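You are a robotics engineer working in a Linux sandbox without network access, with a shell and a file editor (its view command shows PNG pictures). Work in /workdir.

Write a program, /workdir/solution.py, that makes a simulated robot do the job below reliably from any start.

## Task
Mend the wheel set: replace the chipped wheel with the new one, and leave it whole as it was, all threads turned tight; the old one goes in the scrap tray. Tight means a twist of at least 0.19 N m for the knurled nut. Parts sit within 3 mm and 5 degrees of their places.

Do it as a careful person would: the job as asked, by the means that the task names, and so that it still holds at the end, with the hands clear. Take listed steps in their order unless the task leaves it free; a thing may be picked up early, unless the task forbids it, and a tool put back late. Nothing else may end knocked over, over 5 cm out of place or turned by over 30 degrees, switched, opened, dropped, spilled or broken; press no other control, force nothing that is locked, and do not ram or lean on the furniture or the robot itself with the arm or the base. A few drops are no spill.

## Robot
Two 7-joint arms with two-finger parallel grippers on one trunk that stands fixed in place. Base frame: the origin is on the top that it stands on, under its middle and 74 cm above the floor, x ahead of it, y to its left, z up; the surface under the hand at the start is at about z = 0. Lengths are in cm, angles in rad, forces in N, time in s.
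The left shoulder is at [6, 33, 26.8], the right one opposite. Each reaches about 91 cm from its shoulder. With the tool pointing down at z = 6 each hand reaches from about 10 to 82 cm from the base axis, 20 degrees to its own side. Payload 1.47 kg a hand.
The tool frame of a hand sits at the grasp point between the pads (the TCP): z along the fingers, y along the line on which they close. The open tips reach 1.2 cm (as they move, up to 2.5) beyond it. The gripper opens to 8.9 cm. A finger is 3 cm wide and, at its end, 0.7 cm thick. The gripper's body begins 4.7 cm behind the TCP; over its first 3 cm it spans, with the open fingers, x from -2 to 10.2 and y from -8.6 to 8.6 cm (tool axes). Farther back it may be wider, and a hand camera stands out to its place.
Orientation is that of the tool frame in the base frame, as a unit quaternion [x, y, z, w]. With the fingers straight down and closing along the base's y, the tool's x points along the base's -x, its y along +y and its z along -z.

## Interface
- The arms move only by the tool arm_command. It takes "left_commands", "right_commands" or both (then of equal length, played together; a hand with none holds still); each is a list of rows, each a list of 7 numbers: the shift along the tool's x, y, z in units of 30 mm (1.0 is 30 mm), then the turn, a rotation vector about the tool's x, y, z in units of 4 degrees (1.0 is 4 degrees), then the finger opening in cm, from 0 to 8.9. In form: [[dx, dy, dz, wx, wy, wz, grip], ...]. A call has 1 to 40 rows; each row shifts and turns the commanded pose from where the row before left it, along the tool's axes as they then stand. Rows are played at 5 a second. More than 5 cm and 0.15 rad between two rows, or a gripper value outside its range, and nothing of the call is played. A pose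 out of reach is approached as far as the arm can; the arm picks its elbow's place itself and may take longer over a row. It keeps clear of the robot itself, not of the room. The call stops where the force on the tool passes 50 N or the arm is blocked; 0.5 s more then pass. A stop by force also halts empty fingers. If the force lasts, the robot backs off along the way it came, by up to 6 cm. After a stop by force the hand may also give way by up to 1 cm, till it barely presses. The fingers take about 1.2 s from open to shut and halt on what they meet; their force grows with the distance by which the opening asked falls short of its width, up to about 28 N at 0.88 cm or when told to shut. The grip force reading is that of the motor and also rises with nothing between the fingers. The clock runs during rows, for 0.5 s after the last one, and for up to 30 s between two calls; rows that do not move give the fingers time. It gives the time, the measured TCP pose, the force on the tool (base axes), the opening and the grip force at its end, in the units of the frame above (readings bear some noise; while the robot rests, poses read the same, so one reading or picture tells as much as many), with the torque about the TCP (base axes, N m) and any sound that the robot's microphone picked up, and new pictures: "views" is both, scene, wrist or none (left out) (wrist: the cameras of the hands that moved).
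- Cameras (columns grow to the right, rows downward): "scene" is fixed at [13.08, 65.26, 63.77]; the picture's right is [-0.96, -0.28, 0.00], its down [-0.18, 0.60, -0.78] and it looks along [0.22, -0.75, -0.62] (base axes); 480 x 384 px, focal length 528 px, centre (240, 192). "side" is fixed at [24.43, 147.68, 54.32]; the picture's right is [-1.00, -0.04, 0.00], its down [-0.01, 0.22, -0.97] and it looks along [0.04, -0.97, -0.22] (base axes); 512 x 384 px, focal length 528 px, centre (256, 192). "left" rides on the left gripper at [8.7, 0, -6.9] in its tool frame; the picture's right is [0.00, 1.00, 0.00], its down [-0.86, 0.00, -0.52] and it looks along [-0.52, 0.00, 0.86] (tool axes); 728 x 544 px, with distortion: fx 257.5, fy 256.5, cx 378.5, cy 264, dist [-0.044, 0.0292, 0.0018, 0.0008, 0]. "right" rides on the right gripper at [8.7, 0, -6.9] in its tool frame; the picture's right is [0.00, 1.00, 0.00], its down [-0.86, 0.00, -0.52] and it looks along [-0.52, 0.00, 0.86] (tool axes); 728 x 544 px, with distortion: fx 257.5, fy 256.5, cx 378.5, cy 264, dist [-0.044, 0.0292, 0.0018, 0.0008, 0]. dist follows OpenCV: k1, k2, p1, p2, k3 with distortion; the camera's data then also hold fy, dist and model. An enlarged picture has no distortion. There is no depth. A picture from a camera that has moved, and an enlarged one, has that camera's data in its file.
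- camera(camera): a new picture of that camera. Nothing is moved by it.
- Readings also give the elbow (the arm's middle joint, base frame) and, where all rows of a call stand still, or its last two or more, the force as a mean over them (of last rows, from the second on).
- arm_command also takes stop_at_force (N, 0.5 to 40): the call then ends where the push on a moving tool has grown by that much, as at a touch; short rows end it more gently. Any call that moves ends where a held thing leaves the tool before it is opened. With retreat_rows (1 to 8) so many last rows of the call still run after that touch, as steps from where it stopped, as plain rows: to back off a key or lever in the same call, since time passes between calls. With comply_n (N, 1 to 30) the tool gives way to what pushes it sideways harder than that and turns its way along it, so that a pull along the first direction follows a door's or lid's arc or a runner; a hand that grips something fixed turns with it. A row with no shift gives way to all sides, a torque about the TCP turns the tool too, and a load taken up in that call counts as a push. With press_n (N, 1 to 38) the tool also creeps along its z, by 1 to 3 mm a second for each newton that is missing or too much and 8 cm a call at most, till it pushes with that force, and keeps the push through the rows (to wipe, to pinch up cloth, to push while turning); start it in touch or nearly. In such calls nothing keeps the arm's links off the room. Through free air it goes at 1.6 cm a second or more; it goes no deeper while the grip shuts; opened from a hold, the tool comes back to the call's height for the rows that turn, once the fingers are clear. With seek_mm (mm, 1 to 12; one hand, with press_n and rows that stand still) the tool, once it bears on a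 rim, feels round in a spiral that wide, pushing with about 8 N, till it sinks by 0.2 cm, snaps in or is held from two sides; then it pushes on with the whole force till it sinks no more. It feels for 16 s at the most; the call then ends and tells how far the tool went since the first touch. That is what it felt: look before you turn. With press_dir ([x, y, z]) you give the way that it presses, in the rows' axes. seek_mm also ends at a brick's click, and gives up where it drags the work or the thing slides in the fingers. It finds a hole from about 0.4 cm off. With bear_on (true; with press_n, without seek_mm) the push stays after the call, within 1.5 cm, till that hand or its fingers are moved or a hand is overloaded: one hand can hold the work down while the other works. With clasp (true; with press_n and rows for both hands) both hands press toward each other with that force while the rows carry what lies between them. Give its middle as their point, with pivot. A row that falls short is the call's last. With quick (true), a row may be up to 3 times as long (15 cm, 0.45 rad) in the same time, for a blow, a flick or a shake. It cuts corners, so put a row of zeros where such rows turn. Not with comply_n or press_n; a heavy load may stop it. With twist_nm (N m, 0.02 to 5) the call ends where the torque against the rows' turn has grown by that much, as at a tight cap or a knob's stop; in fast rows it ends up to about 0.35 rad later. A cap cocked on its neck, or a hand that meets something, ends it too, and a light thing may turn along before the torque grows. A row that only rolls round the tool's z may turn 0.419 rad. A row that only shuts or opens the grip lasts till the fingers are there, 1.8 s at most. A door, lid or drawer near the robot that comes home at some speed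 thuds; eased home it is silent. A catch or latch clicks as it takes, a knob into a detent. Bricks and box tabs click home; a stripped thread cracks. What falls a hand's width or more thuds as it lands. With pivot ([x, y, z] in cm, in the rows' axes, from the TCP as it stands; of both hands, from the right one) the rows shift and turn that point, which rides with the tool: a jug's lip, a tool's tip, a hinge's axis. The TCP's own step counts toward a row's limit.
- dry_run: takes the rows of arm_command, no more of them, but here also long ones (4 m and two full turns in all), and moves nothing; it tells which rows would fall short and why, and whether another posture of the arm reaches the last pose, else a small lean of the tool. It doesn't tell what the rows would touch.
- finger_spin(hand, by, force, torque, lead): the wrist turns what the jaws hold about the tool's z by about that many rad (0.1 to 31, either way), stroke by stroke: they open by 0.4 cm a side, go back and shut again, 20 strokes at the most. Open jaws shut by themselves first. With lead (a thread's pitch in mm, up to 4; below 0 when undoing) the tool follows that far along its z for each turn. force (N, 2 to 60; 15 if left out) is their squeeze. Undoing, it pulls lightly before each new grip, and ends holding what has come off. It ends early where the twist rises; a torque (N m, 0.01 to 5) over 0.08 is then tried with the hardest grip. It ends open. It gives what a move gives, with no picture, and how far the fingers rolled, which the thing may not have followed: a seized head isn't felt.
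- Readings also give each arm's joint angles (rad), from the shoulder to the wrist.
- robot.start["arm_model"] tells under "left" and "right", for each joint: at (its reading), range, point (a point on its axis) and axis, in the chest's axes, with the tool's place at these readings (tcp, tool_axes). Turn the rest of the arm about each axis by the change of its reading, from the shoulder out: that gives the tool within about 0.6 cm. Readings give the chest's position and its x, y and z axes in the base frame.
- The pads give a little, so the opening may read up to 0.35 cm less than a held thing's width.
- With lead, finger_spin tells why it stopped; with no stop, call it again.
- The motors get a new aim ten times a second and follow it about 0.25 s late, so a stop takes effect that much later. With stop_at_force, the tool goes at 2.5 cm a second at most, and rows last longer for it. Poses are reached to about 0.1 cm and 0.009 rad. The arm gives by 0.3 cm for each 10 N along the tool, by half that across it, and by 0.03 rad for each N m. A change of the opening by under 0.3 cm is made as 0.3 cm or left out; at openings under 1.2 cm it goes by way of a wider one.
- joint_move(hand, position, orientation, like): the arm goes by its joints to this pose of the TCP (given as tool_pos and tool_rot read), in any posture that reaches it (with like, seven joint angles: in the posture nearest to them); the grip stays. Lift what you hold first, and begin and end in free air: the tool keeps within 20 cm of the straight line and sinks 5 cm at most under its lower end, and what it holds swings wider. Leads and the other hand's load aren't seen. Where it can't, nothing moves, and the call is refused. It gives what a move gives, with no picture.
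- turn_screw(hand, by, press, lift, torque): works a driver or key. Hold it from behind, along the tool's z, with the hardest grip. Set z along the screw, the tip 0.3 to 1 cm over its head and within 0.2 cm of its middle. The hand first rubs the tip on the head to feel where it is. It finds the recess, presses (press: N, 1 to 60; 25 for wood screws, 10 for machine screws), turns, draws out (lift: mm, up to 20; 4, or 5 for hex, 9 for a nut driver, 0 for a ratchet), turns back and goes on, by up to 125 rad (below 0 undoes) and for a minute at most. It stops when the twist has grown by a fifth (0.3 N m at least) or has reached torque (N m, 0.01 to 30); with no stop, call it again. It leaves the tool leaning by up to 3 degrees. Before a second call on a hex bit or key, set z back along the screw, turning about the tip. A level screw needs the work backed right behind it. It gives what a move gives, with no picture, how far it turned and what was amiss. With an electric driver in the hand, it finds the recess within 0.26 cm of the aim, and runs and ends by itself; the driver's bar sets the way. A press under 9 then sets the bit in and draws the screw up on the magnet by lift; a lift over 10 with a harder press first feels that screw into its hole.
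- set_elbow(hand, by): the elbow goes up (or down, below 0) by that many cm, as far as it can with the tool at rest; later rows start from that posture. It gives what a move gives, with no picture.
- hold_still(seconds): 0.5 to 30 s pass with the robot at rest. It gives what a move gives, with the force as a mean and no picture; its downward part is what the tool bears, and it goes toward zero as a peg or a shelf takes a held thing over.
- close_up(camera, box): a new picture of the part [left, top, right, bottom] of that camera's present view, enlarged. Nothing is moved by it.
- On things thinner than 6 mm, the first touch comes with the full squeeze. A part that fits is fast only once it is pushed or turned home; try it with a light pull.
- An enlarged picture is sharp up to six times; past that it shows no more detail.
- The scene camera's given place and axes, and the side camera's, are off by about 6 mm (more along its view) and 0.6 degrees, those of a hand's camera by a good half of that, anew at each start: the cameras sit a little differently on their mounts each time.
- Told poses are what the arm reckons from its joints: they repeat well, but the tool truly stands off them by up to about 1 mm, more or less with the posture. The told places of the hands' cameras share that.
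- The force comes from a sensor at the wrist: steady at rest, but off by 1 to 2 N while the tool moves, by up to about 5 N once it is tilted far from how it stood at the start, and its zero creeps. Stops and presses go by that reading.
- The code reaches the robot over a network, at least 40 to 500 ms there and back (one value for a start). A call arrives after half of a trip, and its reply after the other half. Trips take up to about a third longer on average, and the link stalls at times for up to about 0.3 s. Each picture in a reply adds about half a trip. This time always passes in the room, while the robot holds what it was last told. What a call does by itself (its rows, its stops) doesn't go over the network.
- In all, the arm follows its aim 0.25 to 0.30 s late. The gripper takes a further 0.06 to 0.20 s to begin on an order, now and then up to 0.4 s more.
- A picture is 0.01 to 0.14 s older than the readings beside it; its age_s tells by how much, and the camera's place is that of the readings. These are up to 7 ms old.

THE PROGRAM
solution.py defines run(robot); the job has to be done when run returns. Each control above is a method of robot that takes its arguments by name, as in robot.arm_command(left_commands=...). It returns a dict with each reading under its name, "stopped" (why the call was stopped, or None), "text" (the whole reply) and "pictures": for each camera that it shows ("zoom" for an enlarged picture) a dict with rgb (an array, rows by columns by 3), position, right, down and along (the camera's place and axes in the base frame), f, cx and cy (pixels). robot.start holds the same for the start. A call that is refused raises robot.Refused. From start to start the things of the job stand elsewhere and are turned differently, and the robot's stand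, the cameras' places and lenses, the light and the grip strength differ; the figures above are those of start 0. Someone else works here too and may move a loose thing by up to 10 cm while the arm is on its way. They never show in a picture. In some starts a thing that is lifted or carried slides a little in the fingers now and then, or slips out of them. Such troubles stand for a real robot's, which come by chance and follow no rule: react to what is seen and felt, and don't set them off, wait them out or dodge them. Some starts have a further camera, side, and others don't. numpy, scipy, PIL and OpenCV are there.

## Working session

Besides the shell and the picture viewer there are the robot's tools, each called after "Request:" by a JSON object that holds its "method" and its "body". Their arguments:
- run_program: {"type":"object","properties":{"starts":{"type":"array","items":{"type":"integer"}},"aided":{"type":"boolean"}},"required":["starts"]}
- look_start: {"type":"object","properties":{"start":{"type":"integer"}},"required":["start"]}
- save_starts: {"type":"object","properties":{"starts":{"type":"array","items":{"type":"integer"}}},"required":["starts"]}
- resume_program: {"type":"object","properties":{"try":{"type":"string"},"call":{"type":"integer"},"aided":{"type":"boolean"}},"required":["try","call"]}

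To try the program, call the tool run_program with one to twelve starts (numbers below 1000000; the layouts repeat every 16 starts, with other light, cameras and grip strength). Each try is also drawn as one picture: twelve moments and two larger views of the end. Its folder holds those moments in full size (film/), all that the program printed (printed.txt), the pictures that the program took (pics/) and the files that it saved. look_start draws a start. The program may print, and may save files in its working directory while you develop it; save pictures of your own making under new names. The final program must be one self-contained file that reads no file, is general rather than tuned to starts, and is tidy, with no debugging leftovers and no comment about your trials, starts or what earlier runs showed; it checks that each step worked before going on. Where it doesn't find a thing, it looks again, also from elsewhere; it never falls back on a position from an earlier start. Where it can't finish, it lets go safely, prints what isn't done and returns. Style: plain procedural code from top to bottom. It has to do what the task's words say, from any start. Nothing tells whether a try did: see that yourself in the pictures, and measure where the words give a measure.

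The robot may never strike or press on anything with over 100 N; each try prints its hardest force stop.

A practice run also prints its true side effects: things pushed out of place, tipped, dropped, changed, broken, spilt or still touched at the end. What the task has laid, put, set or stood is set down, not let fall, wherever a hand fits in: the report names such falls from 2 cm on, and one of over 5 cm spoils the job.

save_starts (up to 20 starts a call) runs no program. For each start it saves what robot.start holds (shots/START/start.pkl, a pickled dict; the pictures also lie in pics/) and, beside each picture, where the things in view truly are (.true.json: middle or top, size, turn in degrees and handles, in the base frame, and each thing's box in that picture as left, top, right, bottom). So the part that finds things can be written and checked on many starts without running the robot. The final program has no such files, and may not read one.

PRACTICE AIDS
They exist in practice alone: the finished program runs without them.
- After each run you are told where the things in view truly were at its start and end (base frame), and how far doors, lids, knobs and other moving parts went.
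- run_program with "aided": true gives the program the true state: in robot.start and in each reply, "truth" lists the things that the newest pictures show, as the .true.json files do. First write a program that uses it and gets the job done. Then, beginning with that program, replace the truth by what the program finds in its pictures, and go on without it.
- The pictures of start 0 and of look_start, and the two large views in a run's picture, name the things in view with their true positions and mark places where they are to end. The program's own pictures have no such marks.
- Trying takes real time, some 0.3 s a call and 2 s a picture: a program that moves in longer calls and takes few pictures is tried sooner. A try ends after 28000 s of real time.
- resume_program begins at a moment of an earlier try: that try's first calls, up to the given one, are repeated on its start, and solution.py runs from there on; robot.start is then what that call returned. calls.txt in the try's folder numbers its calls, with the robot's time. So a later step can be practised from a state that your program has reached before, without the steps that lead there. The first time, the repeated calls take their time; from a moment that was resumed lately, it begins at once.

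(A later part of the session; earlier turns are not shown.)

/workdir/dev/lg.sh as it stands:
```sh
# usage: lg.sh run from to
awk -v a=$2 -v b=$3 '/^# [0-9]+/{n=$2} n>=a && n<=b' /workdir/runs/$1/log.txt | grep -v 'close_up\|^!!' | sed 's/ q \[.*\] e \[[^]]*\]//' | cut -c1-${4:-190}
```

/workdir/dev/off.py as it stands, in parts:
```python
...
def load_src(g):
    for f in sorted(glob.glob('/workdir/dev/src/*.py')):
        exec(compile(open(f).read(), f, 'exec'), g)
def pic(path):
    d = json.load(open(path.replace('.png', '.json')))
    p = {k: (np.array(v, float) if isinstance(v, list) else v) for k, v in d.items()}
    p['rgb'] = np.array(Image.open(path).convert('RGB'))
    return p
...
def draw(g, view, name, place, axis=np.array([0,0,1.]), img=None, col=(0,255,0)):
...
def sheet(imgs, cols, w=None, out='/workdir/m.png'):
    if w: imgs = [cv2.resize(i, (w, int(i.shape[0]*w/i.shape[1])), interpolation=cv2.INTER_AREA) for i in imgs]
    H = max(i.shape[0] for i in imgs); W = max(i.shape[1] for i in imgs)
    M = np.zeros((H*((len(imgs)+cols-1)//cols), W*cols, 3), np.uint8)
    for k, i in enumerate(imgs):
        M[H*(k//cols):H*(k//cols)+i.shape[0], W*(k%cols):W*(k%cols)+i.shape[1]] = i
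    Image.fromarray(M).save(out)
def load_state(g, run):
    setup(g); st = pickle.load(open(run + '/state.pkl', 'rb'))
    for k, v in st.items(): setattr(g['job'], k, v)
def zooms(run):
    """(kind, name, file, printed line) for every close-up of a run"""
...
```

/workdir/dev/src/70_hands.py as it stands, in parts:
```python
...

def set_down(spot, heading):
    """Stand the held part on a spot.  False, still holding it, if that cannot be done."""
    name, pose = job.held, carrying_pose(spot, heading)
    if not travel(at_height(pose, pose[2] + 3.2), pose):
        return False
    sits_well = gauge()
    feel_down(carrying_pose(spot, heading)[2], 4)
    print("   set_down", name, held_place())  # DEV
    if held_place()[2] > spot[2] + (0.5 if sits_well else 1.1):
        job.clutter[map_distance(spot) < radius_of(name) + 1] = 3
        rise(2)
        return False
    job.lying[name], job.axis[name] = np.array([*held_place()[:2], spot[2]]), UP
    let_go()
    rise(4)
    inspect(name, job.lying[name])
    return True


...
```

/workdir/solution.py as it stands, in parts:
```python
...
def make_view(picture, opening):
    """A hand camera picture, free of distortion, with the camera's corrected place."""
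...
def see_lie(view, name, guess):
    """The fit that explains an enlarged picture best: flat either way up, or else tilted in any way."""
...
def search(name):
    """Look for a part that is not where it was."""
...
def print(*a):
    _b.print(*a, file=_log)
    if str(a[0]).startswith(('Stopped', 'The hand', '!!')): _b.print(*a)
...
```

View /workdir/m.png

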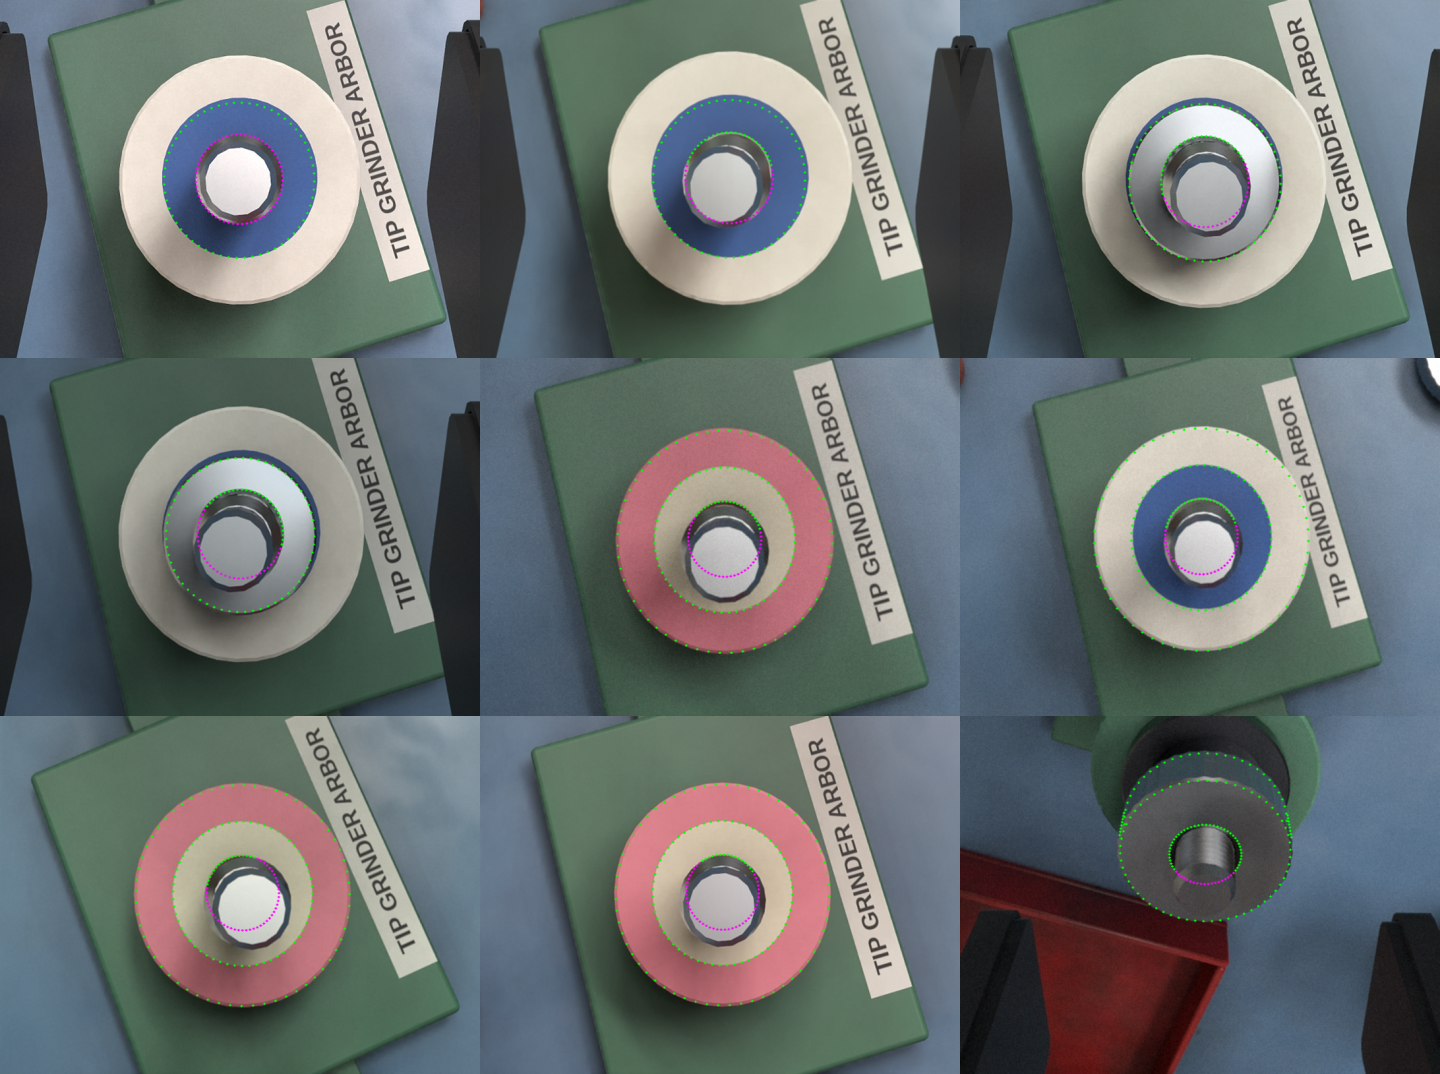

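```bash
cd /workdir; grep -h "   set_down" runs/021_start7/log.txt | sed 's/   set_down//' | tr '\n' ';' | tr -s ' '; echo; sh dev/lg.sh 021_start7 180 215 210 | grep -v "set_elbow\|camera over" | head -34; echo ...; awk '/^# [0-9]+/{n=$2} n>=268 && n<=400' runs/021_start7/log.txt | grep -v "close_up\|dry NO\|^!!\|set_elbow" | sed 's/ Tz [^ ]* / /' | cut -c1-200 | head -60
```

```text
 cap [ 27.98 -17.01 -0.03]; nut [ 26.93 -22.03 0.01]; green wheel [ 20.92 -25.06 -0.01]; long spacer [ 23.93 -33.08 0.03]; white wheel [ 8.92 12.03 0.11]; short spacer [ 12.93 -23.02 0.02];
# 180 set_fingers<let_go<release t404 [20.96, 10.35, 21.67] az-11/33 F [0.0, 0.1, 0.0] Tz 0.03 o 7.33 0.1  
# 181 hold_still t407 [20.96, 10.34, 21.67] az-11/33 F [-0.2, 0.2, 0.2] Tz 0.02 o 7.33 0.0  
# 182 recover t408 [20.96, 10.34, 21.67] az-11/33 F [-0.1, 0.0, 0.1] Tz 0.03 o 7.33 0.1  
# 183 camera full_view<likely_places<search
   ranked []
# 185 follow<travel<overview t417 [28.01, 7.95, 33.3] az-160/30 F [-0.1, 0.2, 0.2] Tz -0.02 o 8.88 0.1  
# 189 follow<travel<overview t427 [25.98, -3.93, 33.14] az-20/15 F [0.0, 0.4, -0.2] Tz 0.0 o 8.88 0.1  
# 193 follow<travel<overview t433 [21.02, -12.02, 33.07] az-90/30 F [-0.3, 0.3, -0.1] Tz 0.02 o 8.88 0.1  
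# 196 follow<travel<overview t436 [29.97, -22.0, 33.05] az-130/30 F [-0.3, 0.3, 0.0] Tz 0.03 o 8.88 0.0  
   ranked []
   ranked [(0.16, [21.0, 10.8, 0.0]), (0.09, [24.0, -7.8, 0.0]), (0.02, [26.2, -30.2, 0.0])]
# 199 follow<travel<look_closer t449 [20.92, 10.75, 7.39] az-56/0 F [0.0, 0.2, 0.2] Tz -0.01 o 8.88 0.0  
   TRUE chipped wheel [21.0, 10.5, 1.2] tilt 0 yaw 2.0 [0.4, 2.0]
   inspect chipped wheel [20.92 10.56  0.4 ] axis [-0.  0.  1.] ev 19.8 support 0.77 True
== scrap chipped wheel
# 201 camera full_view<locate_tray<scrap
   tray [21.75 10.5   0.  ] score 0.92
== put_on new wheel
# 203 follow<travel<pick_up t461 [9.2, -14.41, 6.63] az158/45 F [0.7, 0.3, 0.2] Tz 0.0 o 7.28 0.0  
   TRUE chipped wheel [21.0, 10.5, 1.2] tilt 0 yaw 2.0 [0.4, 2.0]
   inspect new wheel [  8.81 -13.94  -0.  ] axis [-0.  0.  1.] ev 29.8 support 0.94 True
# 205 pick_up<fetch<put_on t462 [9.27, -14.21, 5.2] az158/45 F [0.5, 0.4, 0.3] Tz 0.0 o 7.28 0.1  
# 206 pick_up<fetch<put_on t465 [9.25, -14.18, 2.68] az158/45 F [0.3, 0.4, 0.3] Tz -0.01 o 7.28 0.1  
# 207 set_fingers<take_hold<pick_up t467 [9.25, -14.19, 2.71] az158/45 F [0.4, 0.3, 0.3] Tz 0.0 o 5.55 27.0  
# 208 rise<pick_up<fetch t469 [9.27, -14.14, 5.15] az158/45 F [0.3, 0.6, -1.0] Tz 0.0 o 5.55 26.8  
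# 210 follow<travel<spindle_heading t474 [20.97, -9.45, 19.32] az-106/45 F [0.0, -0.1, -0.7] Tz 0.01 o 5.55 26.7  
   TRUE new wheel [21.0, -9.9, 17.4] tilt 0 yaw 153.0 [16.6, 18.2]
   gauge new wheel shift [-0.02 -0.06  0.05] world [ 0.05 -0.04 -0.05] pitch 3.3 support 0.95
# 212 slide_on<put_on t476 [21.12, -9.5, 19.06] az-106/45 F [-0.1, 0.1, -0.8] Tz 0.01 o 5.55 27.7  
# 213 feel_down<work_down<slide_on t480 [21.08, -9.53, 14.77] az-106/45 F [0.2, 0.6, -0.8] Tz 0.0 o 5.55 27.1 TOUCH 13  
   work_down new wheel over rest 9.21 [0.3 0.5 0. ]
   TRUE new wheel [21.0, -10.0, 12.9] tilt 0 yaw 153.0 [12.0, 13.7]
   gauge new wheel shift [-0.01  0.   -0.04] world [0.01 0.03 0.02] pitch 0.2 support 0.95
# 215 work_down<slide_on<put_on t482 [21.08, -9.5, 15.06] az-106/45 F [0.0, 0.4, -0.9] Tz 0.02 o 5.55 27.1  
...
   TRUE white wheel [21.0, -10.0, 6.4] tilt 0 yaw -90.0 [5.6, 7.2]
   inspect long spacer [ 25.29 -34.31   0.59] axis [-0.34  0.94 -0.01] ev -9.0 support 0.11 True
# 269 camera full_view<likely_places<search
   ranked [(0.68, [15.7, -31.6, 0.0])]
# 272 follow<travel<look_closer t581 [15.73, -31.59, 11.96] az-177/45 F [0.0, 0.8, 0.1] o 8.88 0.1 q [ 1.2  1.  -0.1  1.   0.8  1.5 -2.1] e [16  7 38]  
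   TRUE white wheel [21.0, -10.0, 6.4] tilt 0 yaw -90.0 [5.6, 7.2]
   inspect long spacer [ 15.7  -31.57  -0.  ] axis [0. 0. 1.] ev 18.0 support 0.97 True
# 275 follow<travel<pick_up t584 [16.69, -31.21, 6.97] az-156/45 F [4.0, 2.1, 2.6] o 4.92 1.3 q [ 1.2  0.8 -0.1  1.4  1.   1.1 -2.1] e [15  9 43]  
   TRUE white wheel [21.0, -10.0, 6.4] tilt 0 yaw -90.0 [5.6, 7.2]
   inspect long spacer [ 15.72 -31.56  -0.  ] axis [-0.  0.  1.] ev 18.5 support 0.99 True
# 277 pick_up<fetch<put_on t585 [16.6, -31.18, 5.96] az-156/45 F [4.0, 2.4, 2.6] o 4.92 1.6 q [ 1.2  0.8 -0.1  1.4  1.   1.1 -2.1] e [15  9 42]  ["left hand out of reach, approached as far as the arm 
# 278 pick_up<fetch<put_on t587 [16.66, -31.15, 5.66] az-156/45 F [1.6, 0.9, -1.2] o 4.88 0.1 q [ 1.2  0.9 -0.1  1.4  1.   1.1 -2.1] e [15  9 42] TOUCH 3 : 
# 279 rise<pick_up<fetch t588 [16.67, -31.2, 5.94] az-157/45 F [1.1, 0.4, -0.7] o 4.88 0.0 q [ 1.2  0.8 -0.1  1.4  1.   1.1 -2.1] e [15  9 42]  
# 280 rise<pick_up<fetch t590 [16.67, -31.2, 9.88] az-156/45 F [0.5, 0.4, -0.1] o 4.88 0.0 q [ 1.2  0.8 -0.1  1.4  0.9  1.2 -2.1] e [15 10 44]  
   trouble the hand cannot get at the long spacer
# 286 hold_still t595 [16.67, -31.2, 9.88] az-156/45 F [0.4, 0.4, -0.1] o 4.88 0.0 q [ 1.2  0.8 -0.1  1.4  0.9  1.1 -2.1] e [15 10 44]  
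# 287 recover t596 [16.61, -31.14, 12.02] az-156/45 F [0.2, 0.4, 0.0] o 4.88 0.1 q [ 1.2  0.7 -0.1  1.4  0.9  1.2 -2. ] e [14 11 45]  
# 288 camera full_view<likely_places<search
   ranked [(0.89, [15.6, -31.6, 0.0])]
# 291 follow<travel<look_closer t600 [15.75, -31.58, 12.08] az-177/45 F [0.3, 0.3, -0.3] o 8.88 0.1 q [ 1.2  1.  -0.   1.   0.7  1.5 -2.1] e [17  8 38]  
   TRUE white wheel [21.0, -10.0, 6.4] tilt 0 yaw -90.0 [5.6, 7.2]
   inspect long spacer [ 15.68 -31.54  -0.  ] axis [0. 0. 1.] ev 18.2 support 1.00 True
# 294 follow<travel<pick_up t603 [15.87, -31.56, 9.73] az-167/45 F [0.3, 0.6, 0.2] o 4.88 0.1 q [ 1.2  0.9 -0.1  1.2  0.8  1.3 -2.1] e [16  8 41] stopped in row 4 : the arm was blocked (arm near the r
# 295 follow<travel<pick_up t604 [15.87, -31.59, 12.83] az-168/45 F [0.7, 0.4, 0.1] o 4.88 0.0 q [ 1.2  0.9 -0.1  1.2  0.8  1.4 -2.1] e [15  9 42]  
   trouble the hand cannot get at the long spacer
# 302 hold_still t610 [15.87, -31.59, 12.8] az-168/45 F [0.4, 0.4, 0.0] o 4.88 0.1 q [ 1.2  0.9 -0.1  1.2  0.8  1.4 -2.1] e [15  9 42]  
# 303 recover t611 [15.87, -31.59, 12.8] az-167/45 F [0.5, 0.6, 0.0] o 4.88 0.0 q [ 1.2  0.9 -0.1  1.2  0.8  1.4 -2.1] e [15  9 42]  
# 304 camera full_view<likely_places<search
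   ranked [(0.87, [15.6, -31.6, 0.0])]
# 307 follow<travel<look_closer t614 [15.65, -31.57, 12.04] az-177/45 F [0.5, 0.5, 0.2] o 8.88 0.0 q [ 1.2  1.  -0.   1.   0.8  1.5 -2.1] e [16  8 38]  
   TRUE white wheel [21.0, -10.0, 6.4] tilt 0 yaw -90.0 [5.6, 7.2]
   inspect long spacer [ 15.7  -31.55  -0.  ] axis [0. 0. 1.] ev 17.8 support 0.98 True
# 310 follow<travel<pick_up t618 [16.69, -31.21, 6.97] az-156/45 F [3.6, 1.5, 2.0] o 4.92 0.6 q [ 1.2  0.8 -0.1  1.4  1.   1.1 -2.1] e [15 10 43]  
   TRUE white wheel [21.0, -10.0, 6.4] tilt 0 yaw -90.0 [5.6, 7.2]
   inspect long spacer [ 15.72 -31.58  -0.  ] axis [-0.  0.  1.] ev 19.2 support 1.00 True
# 312 pick_up<fetch<put_on t620 [16.63, -31.14, 6.83] az-156/45 F [1.2, 1.0, 0.2] o 4.88 0.1 q [ 1.2  0.8 -0.1  1.4  1.   1.1 -2.1] e [15  9 43] stopped in row 1 : the arm was blocked (hand on the rob
# 313 pick_up<fetch<put_on t621 [16.67, -31.16, 6.71] az-156/45 F [0.7, 0.7, 0.2] o 4.88 0.0 q [ 1.2  0.8 -0.1  1.4  1.   1.1 -2.1] e [15 10 43] TOUCH 3 : 
# 314 rise<pick_up<fetch t622 [16.69, -31.16, 6.93] az-156/45 F [0.6, 0.5, -0.1] o 4.88 0.0 q [ 1.2  0.8 -0.1  1.4  1.   1.1 -2.1] e [15 10 43]  
# 315 rise<pick_up<fetch t624 [16.64, -31.14, 10.94] az-156/45 F [0.4, 0.4, -0.1] o 4.88 0.1 q [ 1.2  0.8 -0.1  1.4  0.9  1.2 -2. ] e [15 11 45]  
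   trouble the hand cannot get at the long spacer
# 321 hold_still t629 [16.63, -31.18, 10.96] az-156/45 F [0.4, 0.3, 0.1] o 4.88 0.1 q [ 1.2  0.8 -0.1  1.4  0.9  1.2 -2. ] e [15 11 45]  
# 322 recover t630 [16.62, -31.16, 11.99] az-156/45 F [0.5, 0.5, -0.1] o 4.88 0.1 q [ 1.2  0.7 -0.1  1.4  0.9  1.2 -2. ] e [15 11 45]  
# 323 camera full_view<likely_places<search
   ranked [(0.89, [15.7, -31.6, 0.0])]
# 326 follow<travel<look_closer t634 [15.71, -31.7, 12.07] az-177/45 F [0.5, 0.0, 0.1] o 8.88 0.1 q [ 1.2  1.  -0.   1.   0.7  1.5 -2.1] e [16  8 38]  
   TRUE white wheel [21.0, -10.0, 6.4] tilt 0 yaw -90.0 [5.6, 7.2]
   inspect long spacer [ 15.7  -31.55  -0.  ] axis [0. 0. 1.] ev 18.0 support 0.99 True
# 329 follow<travel<pick_up t637 [16.24, -31.32, 8.77] az-164/45 F [2.5, 1.5, -1.4] o 4.92 0.5 q [ 1.2  0.9 -0.1  1.3  0.9  1.3 -2.1] e [16  9 42] stopped in row 4 : the arm was blocked (arm near the 
# 330 follow<travel<pick_up t639 [16.0, -31.47, 11.97] az-164/45 F [0.1, 0.2, -0.1] o 4.88 0.0 q [ 1.2  0.8 -0.   1.3  0.9  1.3 -2.1] e [15 10 43]  
   trouble the hand cannot get at the long spacer
# 336 hold_still t644 [16.03, -31.45, 11.93] az-164/45 F [0.1, 0.3, 0.2] o 4.88 0.2 q [ 1.2  0.8 -0.   1.3  0.9  1.3 -2.1] e [15 10 43]  
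# 337 recover t645 [16.04, -31.46, 12.14] az-164/45 F [0.2, 0.3, 0.3] o 4.88 0.1 q [ 1.2  0.8 -0.   1.3  0.9  1.3 -2.1] e [15 10 43]  
# 338 camera full_view<likely_places<search
   ranked [(0.86, [15.6, -31.6, 0.0])]
# 341 follow<travel<look_closer t649 [15.64, -31.6, 12.12] az-174/45 F [0.4, 0.6, 0.3] o 8.88 0.0 q [ 1.2  0.9 -0.   1.1  0.8  1.5 -2.1] e [16  8 40]  
   TRUE white wheel [21.0, -10.0, 6.4] tilt 0 yaw -90.0 [5.6, 7.2]
   inspect long spacer [ 15.71 -31.55  -0.  ] axis [0. 0. 1.] ev 18.2 support 0.98 True
# 344 follow<travel<pick_up t652 [16.66, -31.15, 7.07] az-155/45 F [3.7, 2.4, 2.6] o 4.92 0.6 q [ 1.2  0.8 -0.1  1.4  1.   1.1 -2.1] e [15 10 43]  
   TRUE white wheel [21.0, -10.0, 6.4] tilt 0 yaw -90.0 [5.6, 7.2]
   inspect long spacer [ 15.7  -31.55  -0.  ] axis [-0.  0.  1.] ev 18.0 support 1.00 True
```

```bash
cd /workdir; grep -H "held thing left" runs/0{14,15,16,17,18,20,21}_*/log.txt | grep -v '!!' | sed 's/runs.//; s/.log.txt:/ /; s/ F \[.*stopped/ stopped/; s/: the held.*//' | cut -c1-140; echo; grep -H "slipped out" runs/0{14,15,16,17,18,20}_*/log.txt | cut -c1-120;  echo; sh dev/lg.sh 021_start5 222 290 200 | grep -v "set_elbow\|camera over" | head -40
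```

```text
016_start42 # 124 lift_off<take_off t277 [21.19, -9.23, 14.12] az-106/45 stopped in row 9 
018_start49 # 251 follow<travel<spindle_heading t489 [26.64, -31.27, 19.35] az-122/45 stopped in row 7 
018_start59 # 81 follow<travel<set_down t153 [16.41, -11.34, 19.13] az36/0 stopped in row 8 
018_start59 # 91 lift_off<take_off t171 [21.26, -9.23, 16.93] az-106/45 stopped in row 7 
020_start59 # 111 lift_off<take_off t204 [21.19, -9.44, 15.61] az-106/45 stopped in row 8 
021_start0 # 88 lift_off<take_off t168 [20.99, -10.07, 18.99] az85/0 stopped in row 6 
021_start5 # 168 lift_off<take_off t328 [16.26, -14.4, 8.64] az-113/45 stopped in row 7 

runs/020_start59/log.txt:   trouble the green wheel slipped out of the hand

# 222 follow<travel<spindle_heading t410 [16.15, -14.24, 19.52] az-98/45 F [-0.6, -0.3, -0.5] Tz 0.05 o 3.16 28.1  
   TRUE short spacer [16.0, -15.0, 17.2] tilt 0 yaw -92.0 [16.6, 17.8]
   gauge short spacer shift [-0.02  0.03  0.01] world [-0.03  0.02 -0.02] pitch 0.0 support 0.97
# 225 slide_on<put_on t413 [16.24, -14.2, 19.26] az-98/45 F [-0.7, -0.2, 0.0] Tz 0.07 o 3.16 28.3  
# 226 feel_down<work_down<slide_on t417 [16.17, -14.21, 14.98] az-98/45 F [-0.8, -0.4, -0.1] Tz 0.06 o 3.16 28.1 TOUCH 13  
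   work_down short spacer over rest 7.63 [-0.1 -0.2 -0.1]
   TRUE short spacer [16.0, -15.0, 12.6] tilt 1 yaw -91.0 [12.0, 13.3]
   gauge short spacer shift [ 0.02 -0.   -0.01] world [ 0.   -0.    0.02] pitch 0.1 support 0.97
# 228 work_down<slide_on<put_on t418 [16.19, -14.24, 15.29] az-98/45 F [-0.9, -0.1, -0.4] Tz 0.09 o 3.16 28.0  
# 229 feel_down<work_down<slide_on t424 [16.15, -14.21, 7.39] az-98/45 F [-2.1, 0.4, 0.1] Tz 0.02 o 3.16 28.2 TOUCH 26  
   work_down short spacer over rest 0.06 [-1.4  0.6  0.1]
# 230 set_fingers<let_go<put_on t426 [16.2, -14.21, 7.4] az-98/45 F [-0.4, -0.5, 0.3] Tz 0.02 o 4.88 0.0  
# 232 follow<travel<spindle_heading t428 [16.32, -14.29, 20.34] az-113/45 F [-1.0, -0.7, 0.3] Tz 0.06 o 4.88 0.1  
   TRUE short spacer [16.0, -15.0, 5.0] tilt 0 yaw -90.0 [4.4, 5.6]
   onspindle short spacer [ 16.06 -14.98   4.69] off [ 0.04 -0.02  0.29] support 0.99 True
== put_on white wheel
# 236 follow<travel<pick_up t432 [29.42, -34.46, 6.59] az-106/45 F [0.0, 0.1, -0.2] Tz 0.02 o 7.28 0.1  
   inspect white wheel [ 29.11 -34.98   0.  ] axis [-0. -0.  1.] ev 29.5 support 0.95 True
# 239 pick_up<fetch<put_on t435 [29.32, -34.39, 5.1] az-106/45 F [-0.9, -0.2, 0.0] Tz 0.09 o 7.28 0.1  
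# 240 pick_up<fetch<put_on t438 [29.27, -34.43, 2.67] az-106/45 F [-0.9, -0.1, 0.0] Tz 0.09 o 7.28 0.1  
# 241 set_fingers<take_hold<pick_up t440 [29.28, -34.43, 2.7] az-106/45 F [-0.8, 0.0, -0.2] Tz 0.09 o 5.55 26.6  
# 242 rise<pick_up<fetch t441 [29.34, -34.38, 5.17] az-106/45 F [-0.8, -0.2, -0.3] Tz 0.07 o 5.55 26.4  
# 244 follow<travel<spindle_heading t444 [16.23, -14.36, 19.2] az-113/45 F [-0.9, -0.3, 0.3] Tz 0.06 o 6.8 0.1  
   trouble the white wheel slipped out of the hand
# 245 set_fingers<let_go<release t445 [16.28, -14.39, 19.2] az-113/45 F [-0.7, -0.1, 0.4] Tz 0.05 o 7.32 0.1  
# 246 hold_still t448 [16.28, -14.39, 19.2] az-113/45 F [-0.7, -0.2, 0.3] Tz 0.05 o 7.32 0.0  
# 248 follow<travel<spindle_heading t449 [16.22, -14.48, 20.05] az-113/45 F [-1.1, 0.2, 0.1] Tz 0.12 o 7.32 0.1  
   TRUE white wheel [34.5, -16.1, 2.8] tilt 90 yaw -164.0 [-0.6, 6.2]
   onspindle white wheel [ 16.07 -14.97   5.29] off [ 0.05 -0.01 -0.31] support 0.33 False
   TRUE white wheel [34.5, -16.1, 2.8] tilt 90 yaw -164.0 [-0.6, 6.2]
   onspindle white wheel [ 16.07 -14.96   6.09] off [0.05 0.   0.49] support 0.24 False
# 251 rise<look_on_spindle<recover t451 [16.2, -14.42, 21.51] az-113/45 F [-1.1, -0.3, -0.1] Tz 0.08 o 7.32 0.0  
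   TRUE white wheel [34.5, -16.1, 2.8] tilt 90 yaw -164.0 [-0.6, 6.2]
   onspindle white wheel [ 16.06 -14.98   5.3 ] off [ 0.04 -0.02 -0.3 ] support 0.35 False
   TRUE white wheel [34.5, -16.1, 2.8] tilt 90 yaw -164.0 [-0.6, 6.2]
   onspindle white wheel [ 16.07 -14.97   6.09] off [ 0.05 -0.01  0.49] support 0.30 False
# 254 recover t452 [16.23, -14.42, 21.53] az-113/45 F [-1.1, -0.4, -0.1] Tz 0.08 o 7.32 0.0  
# 255 camera full_view<likely_places<search
   ranked []
# 257 follow<travel<overview t456 [28.0, 8.07, 32.98] az-160/30 F [-0.9, -0.5, 0.2] Tz -0.02 o 8.88 0.0  grep: runs/014_*/log.txt: No such file or directory
grep: runs/015_*/log.txt: No such file or directory
grep: runs/014_*/log.txt: No such file or directory
grep: runs/015_*/log.txt: No such file or directory
```

```bash
cd /workdir; sh dev/lg.sh 021_start5 266 292 200 | grep -v "set_elbow\|camera over" | head -24; ls runs/021_start5/pics | tail -5; sh dev/lg.sh 021_start7 168 179 190;  sh dev/lg.sh 021_start0 360 520 150 | grep "inspect\|trouble\|set_down \|TRUE\|==\|onspindle\|take_hold" | cut -c1-130| head -50
```

```text
# 267 follow<travel<overview t471 [29.99, -22.04, 33.06] az-130/30 F [-0.4, 0.1, 0.1] Tz 0.03 o 8.88 0.0  
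   ranked [(0.46, [-17.4, 5.4, 0.0])]
   ranked [(0.13, [34.5, -15.8, 0.0]), (0.05, [25.5, -13.0, 0.0]), (0.01, [21.2, 8.0, 0.0])]
# 270 follow<travel<look_closer t483 [34.49, -15.72, 7.46] az-149/0 F [-0.3, -0.3, 0.0] Tz -0.02 o 8.88 0.1  
   TRUE white wheel [34.5, -16.1, 2.8] tilt 90 yaw -164.0 [-0.6, 6.2]
   inspect white wheel [ 34.48 -16.05   2.  ] axis [ 0.28 -0.96 -0.  ] ev 11.0 support 0.84 True
   trouble the hand cannot get at the white wheel
# 272 hold_still t488 [34.49, -15.73, 7.5] az-149/0 F [-0.5, -0.3, 0.0] Tz -0.02 o 8.88 0.1  
# 273 recover t489 [34.51, -15.73, 11.94] az-150/0 F [-0.7, 0.3, -0.2] Tz -0.02 o 7.28 0.1  
# 274 camera full_view<likely_places<search
   ranked []
# 276 follow<travel<overview t493 [27.94, 8.04, 32.97] az-160/30 F [-1.0, -0.3, -0.1] Tz -0.03 o 8.88 0.1  
# 279 follow<travel<overview t500 [26.02, -4.01, 32.96] az-20/15 F [-0.5, 0.1, 0.5] Tz -0.01 o 8.88 0.0  
# 283 follow<travel<overview t506 [20.97, -12.01, 33.05] az-90/30 F [-0.5, 0.1, 0.7] Tz 0.02 o 8.88 0.1  
# 286 follow<travel<overview t509 [30.07, -21.98, 32.91] az-130/30 F [-0.5, -0.6, -0.1] Tz -0.02 o 8.88 0.1  
   ranked [(0.47, [-17.3, 5.4, 0.0])]
   ranked [(0.13, [34.5, -15.8, 0.0]), (0.05, [25.5, -13.0, 0.0]), (0.01, [21.2, 8.0, 0.0])]
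# 289 follow<travel<look_closer t521 [34.57, -15.85, 7.6] az-150/0 F [-0.6, -0.3, 0.8] Tz -0.01 o 8.88 0.1  
   TRUE white wheel [34.5, -16.1, 2.8] tilt 90 yaw -164.0 [-0.6, 6.2]
   inspect white wheel [ 34.5  -16.05   2.  ] axis [ 0.28 -0.96 -0.  ] ev 13.2 support 0.86 True
   trouble the hand cannot get at the white wheel
# 291 hold_still t525 [34.54, -15.81, 7.52] az-150/0 F [-0.5, 0.1, 0.4] Tz -0.01 o 8.88 0.0  
# 292 recover t526 [34.52, -15.73, 11.9] az-150/0 F [-0.4, 0.0, -0.4] Tz 0.0 o 7.28 0.2  
387_left.png
390_left.json
390_left.png
394_zoom.json
394_zoom.png
# 168 rise<set_down<put_aside t373 [13.69, -22.94, 7.0] az-178/45 F [0.3, 0.2, -0.1] Tz -0.04 o 4.88 0.1  
   TRUE short spacer [13.0, -23.1, 0.6] tilt 0 yaw -162.0 [0.0, 1.2]
   inspect short spacer [ 12.89 -23.05  -0.  ] axis [0. 0. 1.] ev 18.8 support 1.00 True
== take_off chipped wheel
# 171 follow<travel<spindle_heading t378 [21.06, -9.4, 20.01] az-106/45 F [-0.1, 0.0, 0.1] Tz 0.01 o 7.28 0.1  
   TRUE short spacer [13.0, -23.1, 0.6] tilt 0 yaw -162.0 [0.0, 1.2]
   onspindle chipped wheel [20.84 -9.95  2.78] off [-0.08  0.01 -0.02] support 0.75 True
# 173 grip_on_spindle<take_off t386 [21.19, -9.46, 5.68] az-106/45 F [-0.2, 0.2, 0.0] Tz 0.03 o 7.25 0.0  
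# 174 set_fingers<take_hold<grip_on_spindle t388 [21.11, -9.43, 5.68] az-106/45 F [-0.1, 0.4, 0.2] Tz 0.03 o 5.6 27.6  
# 175 lift_off<take_off t395 [21.03, -9.45, 19.55] az-106/45 F [-0.2, 0.2, -0.8] Tz 0.03 o 5.6 27.2  
   TRUE chipped wheel [20.9, -10.0, 17.4] tilt 0 yaw -90.0 [16.6, 18.2]
   gauge chipped wheel shift [-0.02 -0.03  0.06] world [ 0.02 -0.04 -0.05] pitch 3.0 support 0.89
# 177 dry NO in_reach<travel<put_in_tray left hand would fall short: row 26, 27, 28, 29, 30, 31 (row 26: joint 4 at its end (1 is at the shoulder); short by 1.7 cm and 0.0
# 179 follow<travel<put_in_tray t403 [20.96, 10.33, 21.7] az-11/33 F [-0.3, 0.1, 0.3] Tz 0.03 o 6.85 0.0  ['heard: thud']
   trouble the chipped wheel slipped out of the hand
   TRUE white wheel [21.0, -10.0, 6.4] tilt 0 yaw -90.0 [5.6, 7.2]
   inspect long spacer [ 40.16 -17.86   0.  ] axis [-0.  0.  1.] ev 8.0 support 0.68 True
# 364 set_fingers<take_hold<pick_up t598 [39.69, -17.8, 2.97] az-11/25 F [-0.4, 0.1, 0.1] Tz 0.02 o 3.21 27.6  
# 368 follow<travel<set_down t604 [35.65, -16.88, 7.48] az-104/10 F [0.5, 0.8, -0.5] Tz -0.01 o 4.43 0.1  
   trouble the long spacer slipped out of the hand
   TRUE long spacer [34.1, -11.8, 1.6] tilt 90 yaw -36.0 [-0.2, 3.4]
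   inspect long spacer [5.94 5.04 0.63] axis [-0.39 -0.92  0.02] ev -10.0 support 0.14 True
   TRUE long spacer [34.1, -11.8, 1.6] tilt 90 yaw -36.0 [-0.2, 3.4]
   inspect long spacer [ 34.12 -11.71   0.58] axis [0.62 0.78 0.07] ev 4.0 support 0.58 True
   TRUE long spacer [34.1, -11.8, 1.6] tilt 90 yaw -36.0 [-0.2, 3.4]
   inspect long spacer [  9.63 -20.91   0.62] axis [0.95 0.31 0.04] ev -11.5 support 0.11 True
   TRUE long spacer [34.1, -11.8, 1.6] tilt 90 yaw -36.0 [-0.2, 3.4]
   inspect long spacer [ 11.43 -23.99   0.59] axis [-0.7  -0.72 -0.01] ev -12.8 support 0.02 True
   TRUE long spacer [34.1, -11.8, 1.6] tilt 90 yaw -36.0 [-0.2, 3.4]
   inspect long spacer [ 29.05 -22.82   0.61] axis [ 0.9   0.43 -0.05] ev -6.5 support 0.26 True
   TRUE long spacer [34.1, -11.8, 1.6] tilt 90 yaw -36.0 [-0.2, 3.4]
   inspect long spacer [26.53 10.35  1.19] axis [-0.82 -0.22  0.52] ev -3.2 support 0.38 True
   trouble the long spacer was not found
   TRUE long spacer [34.1, -11.8, 1.6] tilt 90 yaw -36.0 [-0.2, 3.4]
   onspindle long spacer [20.96 -9.97  7.67] off [-0.03  0.03  0.47] support 0.52 True
   TRUE long spacer [34.1, -11.8, 1.6] tilt 90 yaw -36.0 [-0.2, 3.4]
   onspindle long spacer [20.97 -9.97  7.68] off [-0.02  0.03  0.48] support 0.53 True
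== put_on green wheel
   TRUE long spacer [34.1, -11.8, 1.6] tilt 90 yaw -36.0 [-0.2, 3.4]
   inspect green wheel [ 27.97 -25.01   0.  ] axis [-0.  0.  1.] ev 21.2 support 0.83 True
# 425 set_fingers<take_hold<pick_up t692 [28.27, -24.56, 2.69] az-124/45 F [0.1, 0.4, -0.2] Tz 0.04 o 5.59 27.0  
   TRUE green wheel [21.0, -9.9, 17.3] tilt 0 yaw -90.0 [16.5, 18.1]
   TRUE green wheel [21.0, -10.0, 17.6] tilt 0 yaw -90.0 [16.8, 18.4]
   TRUE green wheel [21.0, -10.0, 12.8] tilt 1 yaw -90.0 [12.0, 13.7]
   TRUE green wheel [21.0, -10.0, 17.6] tilt 0 yaw -90.0 [16.7, 18.4]
   TRUE green wheel [21.1, -10.0, 12.9] tilt 0 yaw -90.0 [12.0, 13.7]
   TRUE green wheel [21.1, -10.0, 12.9] tilt 0 yaw -90.0 [12.1, 13.7]
   TRUE green wheel [21.1, -10.0, 12.9] tilt 0 yaw -90.0 [12.1, 13.7]
   TRUE green wheel [21.1, -10.0, 12.9] tilt 1 yaw -90.0 [12.1, 13.7]
   TRUE green wheel [21.0, -10.0, 12.8] tilt 0 yaw -90.0 [12.0, 13.6]
   TRUE green wheel [21.0, -10.0, 12.8] tilt 1 yaw -90.0 [11.9, 13.7]
   TRUE green wheel [21.0, -10.0, 12.8] tilt 1 yaw -90.0 [11.9, 13.6]
   TRUE green wheel [21.0, -10.0, 17.5] tilt 1 yaw -90.0 [16.6, 18.4]
   TRUE green wheel [20.9, -10.0, 12.9] tilt 2 yaw -93.0 [11.9, 13.8]
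   TRUE green wheel [21.1, -9.9, 17.5] tilt 2 yaw -93.0 [16.6, 18.4]
   TRUE green wheel [21.0, -9.9, 13.0] tilt 1 yaw -93.0 [12.1, 13.8]
   TRUE green wheel [21.1, -9.9, 12.9] tilt 0 yaw -93.0 [12.1, 13.7]
   TRUE green wheel [21.0, -10.0, 8.0] tilt 0 yaw -94.0 [7.2, 8.8]
   onspindle green wheel [21.07 -9.95  8.89] off [ 0.08  0.05 -0.31] support 0.31 True
   TRUE green wheel [21.0, -10.0, 8.0] tilt 0 yaw -94.0 [7.2, 8.8]
   onspindle green wheel [ 21.06 -10.03   9.69] off [ 0.07 -0.03  0.49] support 0.23 True
   TRUE green wheel [21.0, -10.0, 8.0] tilt 0 yaw -94.0 [7.2, 8.8]
   onspindle green wheel [21.07 -9.94  8.89] off [ 0.08  0.06 -0.31] support 0.19 True
   TRUE green wheel [21.0, -10.0, 8.0] tilt 0 yaw -94.0 [7.2, 8.8]
   onspindle green wheel [ 21.08 -10.02   9.7 ] off [ 0.09 -0.02  0.5 ] support 0.23 True
```

```bash
cd /workdir; ls -ld --time-style=full-iso runs/02[01]_*/log.txt runs/02[01]_*/solution.py | awk '{print $7, $9}' | cut -c1-8,19-; cat > dev/t20.py <<'EOF'
import sys, time, re; sys.path.insert(0,'/workdir/dev')
from off import *
load_src(globals())
imgs=[]
for run,nm,lo,hi in [('021_start0','long spacer',0.5,0.7),('021_start5','white wheel',0.83,0.85)]:
    run='/workdir/runs/'+run; load_state(globals(),run)
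    for kind,name,f,line,o,l in zooms(run):
        if kind=='inspect' and name==nm and lo<float(re.search(r'support (\S+)',line).group(1))<=hi:
            v=make_view(pic(f),o); g=np.array(re.search(r'\[([^]]*)\]',line).group(1).split(),float)
            fit=see_lie(v,name,g); imgs.append(draw(globals(),v,name,fit.place,fit.axis)); print(f[-25:],line,fit)
sheet(imgs[:4],2,640)
EOF
rm -f m.png; python3 dev/t20.py | cut -c1-260
```

```text
07:14:48 runs/020_start59/log.txt
07:00:25 runs/020_start59/solution.py
07:15:59 runs/020_start67/log.txt
07:00:57 runs/020_start67/solution.py
07:13:51 runs/020_start71/log.txt
07:00:57 runs/020_start71/solution.py
07:15:39 runs/020_start72/log.txt
07:00:58 runs/020_start72/solution.py
07:09:48 runs/020_start75/log.txt
07:00:58 runs/020_start75/solution.py
07:15:58 runs/020_start77/log.txt
07:00:26 runs/020_start77/solution.py
07:13:44 runs/020_start78/log.txt
07:00:22 runs/020_start78/solution.py
07:15:51 runs/020_start83/log.txt
07:00:25 runs/020_start83/solution.py
07:57:36 runs/021_start0/log.txt
07:33:03 runs/021_start0/solution.py
07:53:16 runs/021_start11/log.txt
07:33:06 runs/021_start11/solution.py
07:40:32 runs/021_start3/log.txt
07:33:18 runs/021_start3/solution.py
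07:46:50 runs/021_start5/log.txt
07:33:06 runs/021_start5/solution.py
07:50:07 runs/021_start7/log.txt
07:33:16 runs/021_start7/solution.py
07:52:58 runs/021_start8/log.txt
07:33:05 runs/021_start8/solution.py
_start0/pics/405_zoom.png    inspect long spacer [ 40.16 -17.86   0.  ] axis [-0.  0.  1.] ev 8.0 support 0.68 True namespace(place=array([ 40.159, -17.862,   0.   ]), axis=array([-0.,  0.,  1.]), support=np.float64(0.6802721088435374), evidence=8.0)
_start0/pics/440_zoom.png    inspect long spacer [ 34.12 -11.71   0.58] axis [0.62 0.78 0.07] ev 4.0 support 0.58 True namespace(place=array([ 34.121, -11.708,   0.583]), axis=array([0.624, 0.778, 0.068]), support=np.float64(0.5642458100558659), evidence=3.75)
_start5/pics/313_zoom.png    inspect white wheel [ 34.48 -16.05   2.  ] axis [ 0.28 -0.96 -0.  ] ev 11.0 support 0.84 True namespace(place=array([ 34.483, -16.054,   2.003]), axis=array([ 0.276, -0.961, -0.   ]), support=np.float64(0.8354978354978355), evidenc
_start5/pics/353_zoom.png    inspect white wheel [ 34.47 -16.05   2.  ] axis [-0.28  0.96  0.  ] ev 12.5 support 0.85 True namespace(place=array([ 34.469, -16.05 ,   2.002]), axis=array([-0.277,  0.961,  0.001]), support=np.float64(0.8484848484848485), evidenc
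```

View /workdir/m.png

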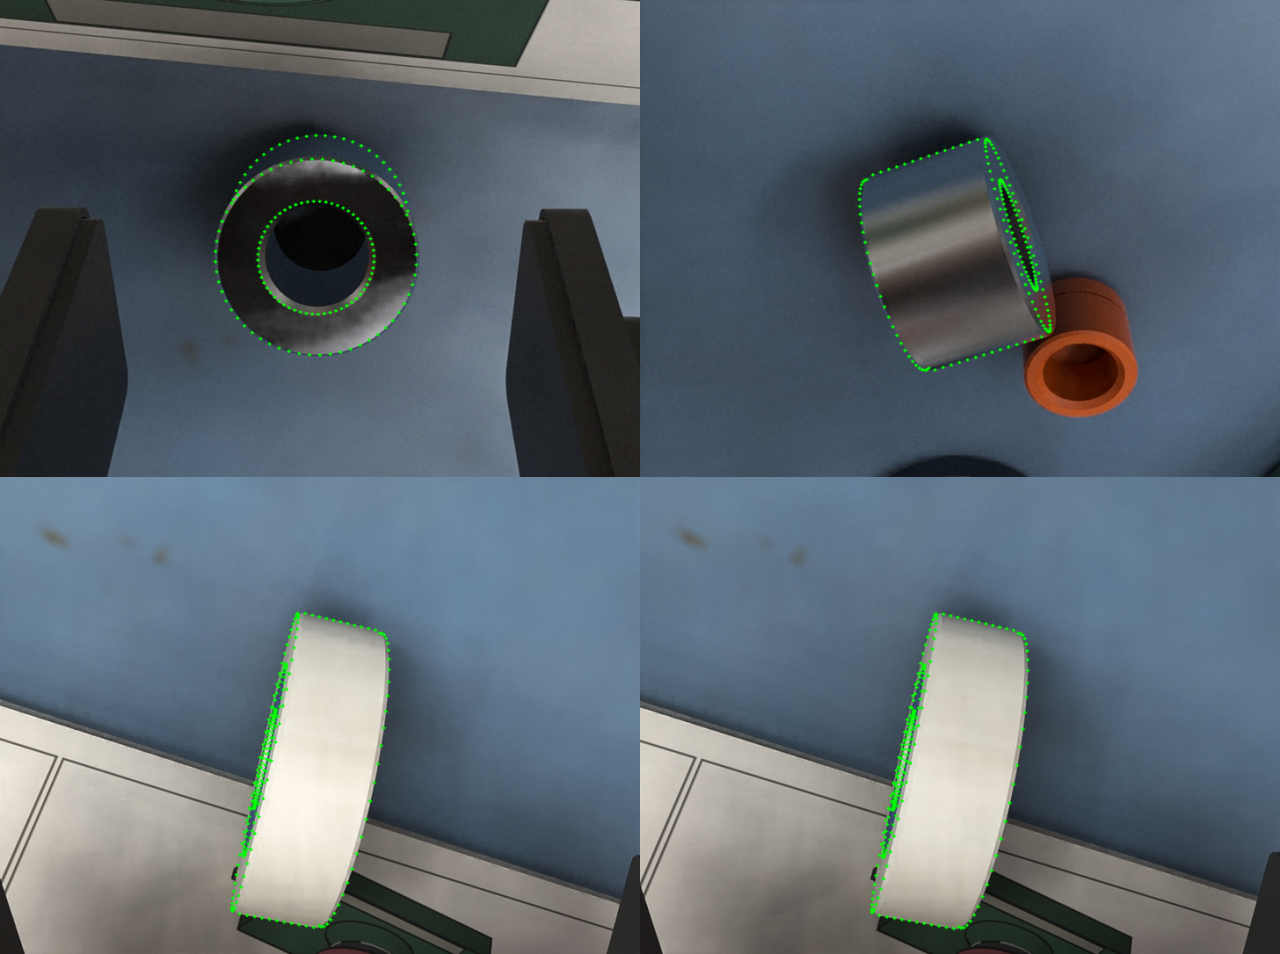

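```bash
cd /workdir; sh dev/lg.sh 021_start7 345 360 230 | grep -v "TRUE"; sh dev/lg.sh 021_start7 361 530 400 | grep "dry NO" | sed 's/.*(row/(row/' | cut -c1-40 | sort | uniq -c | sort -rn | head -5; sh dev/lg.sh 021_start7 281 285 250
```

```text
   inspect long spacer [ 15.7  -31.55  -0.  ] axis [-0.  0.  1.] ev 18.0 support 1.00 True
# 346 pick_up<fetch<put_on t654 [16.59, -31.16, 5.49] az-155/45 F [4.5, 3.7, 3.0] Tz -0.16 o 4.95 1.7  
# 347 pick_up<fetch<put_on t655 [16.64, -31.09, 4.85] az-156/45 F [2.3, 0.2, -0.2] Tz -0.05 o 4.88 0.2 TOUCH 4 : 
# 348 rise<pick_up<fetch t657 [16.67, -31.11, 5.02] az-156/45 F [2.9, 0.5, -0.9] Tz -0.07 o 4.88 0.0  
# 349 rise<pick_up<fetch t658 [16.67, -31.1, 9.04] az-156/45 F [2.6, 1.2, -1.3] Tz -0.07 o 4.88 0.1  
# 351 follow<travel<pick_up t661 [16.65, -31.42, 6.96] az-176/45 F [0.3, 0.4, -0.1] Tz -0.03 o 4.88 0.0  
   inspect long spacer [ 15.74 -31.56  -0.  ] axis [0. 0. 1.] ev 20.0 support 1.00 True
# 353 pick_up<fetch<put_on t663 [16.64, -31.41, 5.37] az-176/45 F [0.6, 0.3, 0.0] Tz -0.02 o 4.88 0.1  
# 354 pick_up<fetch<put_on t665 [16.61, -31.45, 2.9] az-176/45 F [0.2, 0.5, 0.0] Tz 0.01 o 4.88 0.0  
# 355 set_fingers<take_hold<pick_up t667 [16.62, -31.44, 2.89] az-176/45 F [0.2, 0.5, 0.3] Tz 0.0 o 3.2 28.2  
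# 356 rise<pick_up<fetch t668 [16.65, -31.41, 3.32] az-176/45 F [0.7, 0.4, -0.9] Tz -0.02 o 3.2 27.7  ["left hand out of reach, approached as far as the arm can: row 1 (row 1: the arm would meet the robot's body; short by 0.8 cm a
# 357 dry NO in_reach<travel<spindle_heading left hand would fall short: row 1, 2, 3, 4, 5 (row 1: the arm would meet the robot's body; short by 2.9 cm and 0.0 rad; another po
# 358 dry NO in_reach<travel<spindle_heading left hand would fall short: row 1, 2, 3, 4, 5 (row 1: the arm would meet the robot's body; short by 2.9 cm and 0.0 rad; another po
# 359 dry NO in_reach<travel<spindle_heading left hand would fall short: row 1, 2, 3, 4, 5 (row 1: the arm would meet the robot's body; short by 2.9 cm and 0.0 rad; another po
# 360 dry NO in_reach<travel<spindle_heading left hand would fall short: row 1, 2, 3, 4, 5 (row 1: the arm would meet the robot's body; short by 2.9 cm and 0.0 rad; another po
    161 (row 1: the arm would meet the robot's b
      4 (row 1: the arm would meet the robot
      4 (row 1: the arm would meet the r
# 281 dry NO in_reach<travel<pick_up left hand would fall short: row 2, 3, 4, 5, 7, 8 (row 2: the arm would meet the robot's body; short by 0.7 cm and 0.087 rad; anoth
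# 282 dry NO in_reach<travel<pick_up left hand would fall short: row 2, 3, 4, 5, 6, 7, 8, 10, 11 (row 2: the arm would meet the robot's body; short by 0.4 cm and 0.087
# 283 dry NO in_reach<travel<pick_up left hand would fall short: row 2, 3, 5, 6 (row 2: the arm would meet the robot's body; short by 1.5 cm and 0.087 rad; no clear po
# 284 dry NO in_reach<travel<pick_up left hand would fall short: row 11, 12, 13, 14, 15, 16, 17, 25, 26, 27 (row 11: the arm is stretched; short by 0.2 cm and 0.105 ra
# 285 dry NO in_reach<travel<pick_up left hand would fall short: row 16, 17, 18, 19, 20, 21, 22, 23, 24 (row 16: the arm would meet the other arm; short by 3.3 cm and 
   trouble the hand cannot get at the long spacer
```

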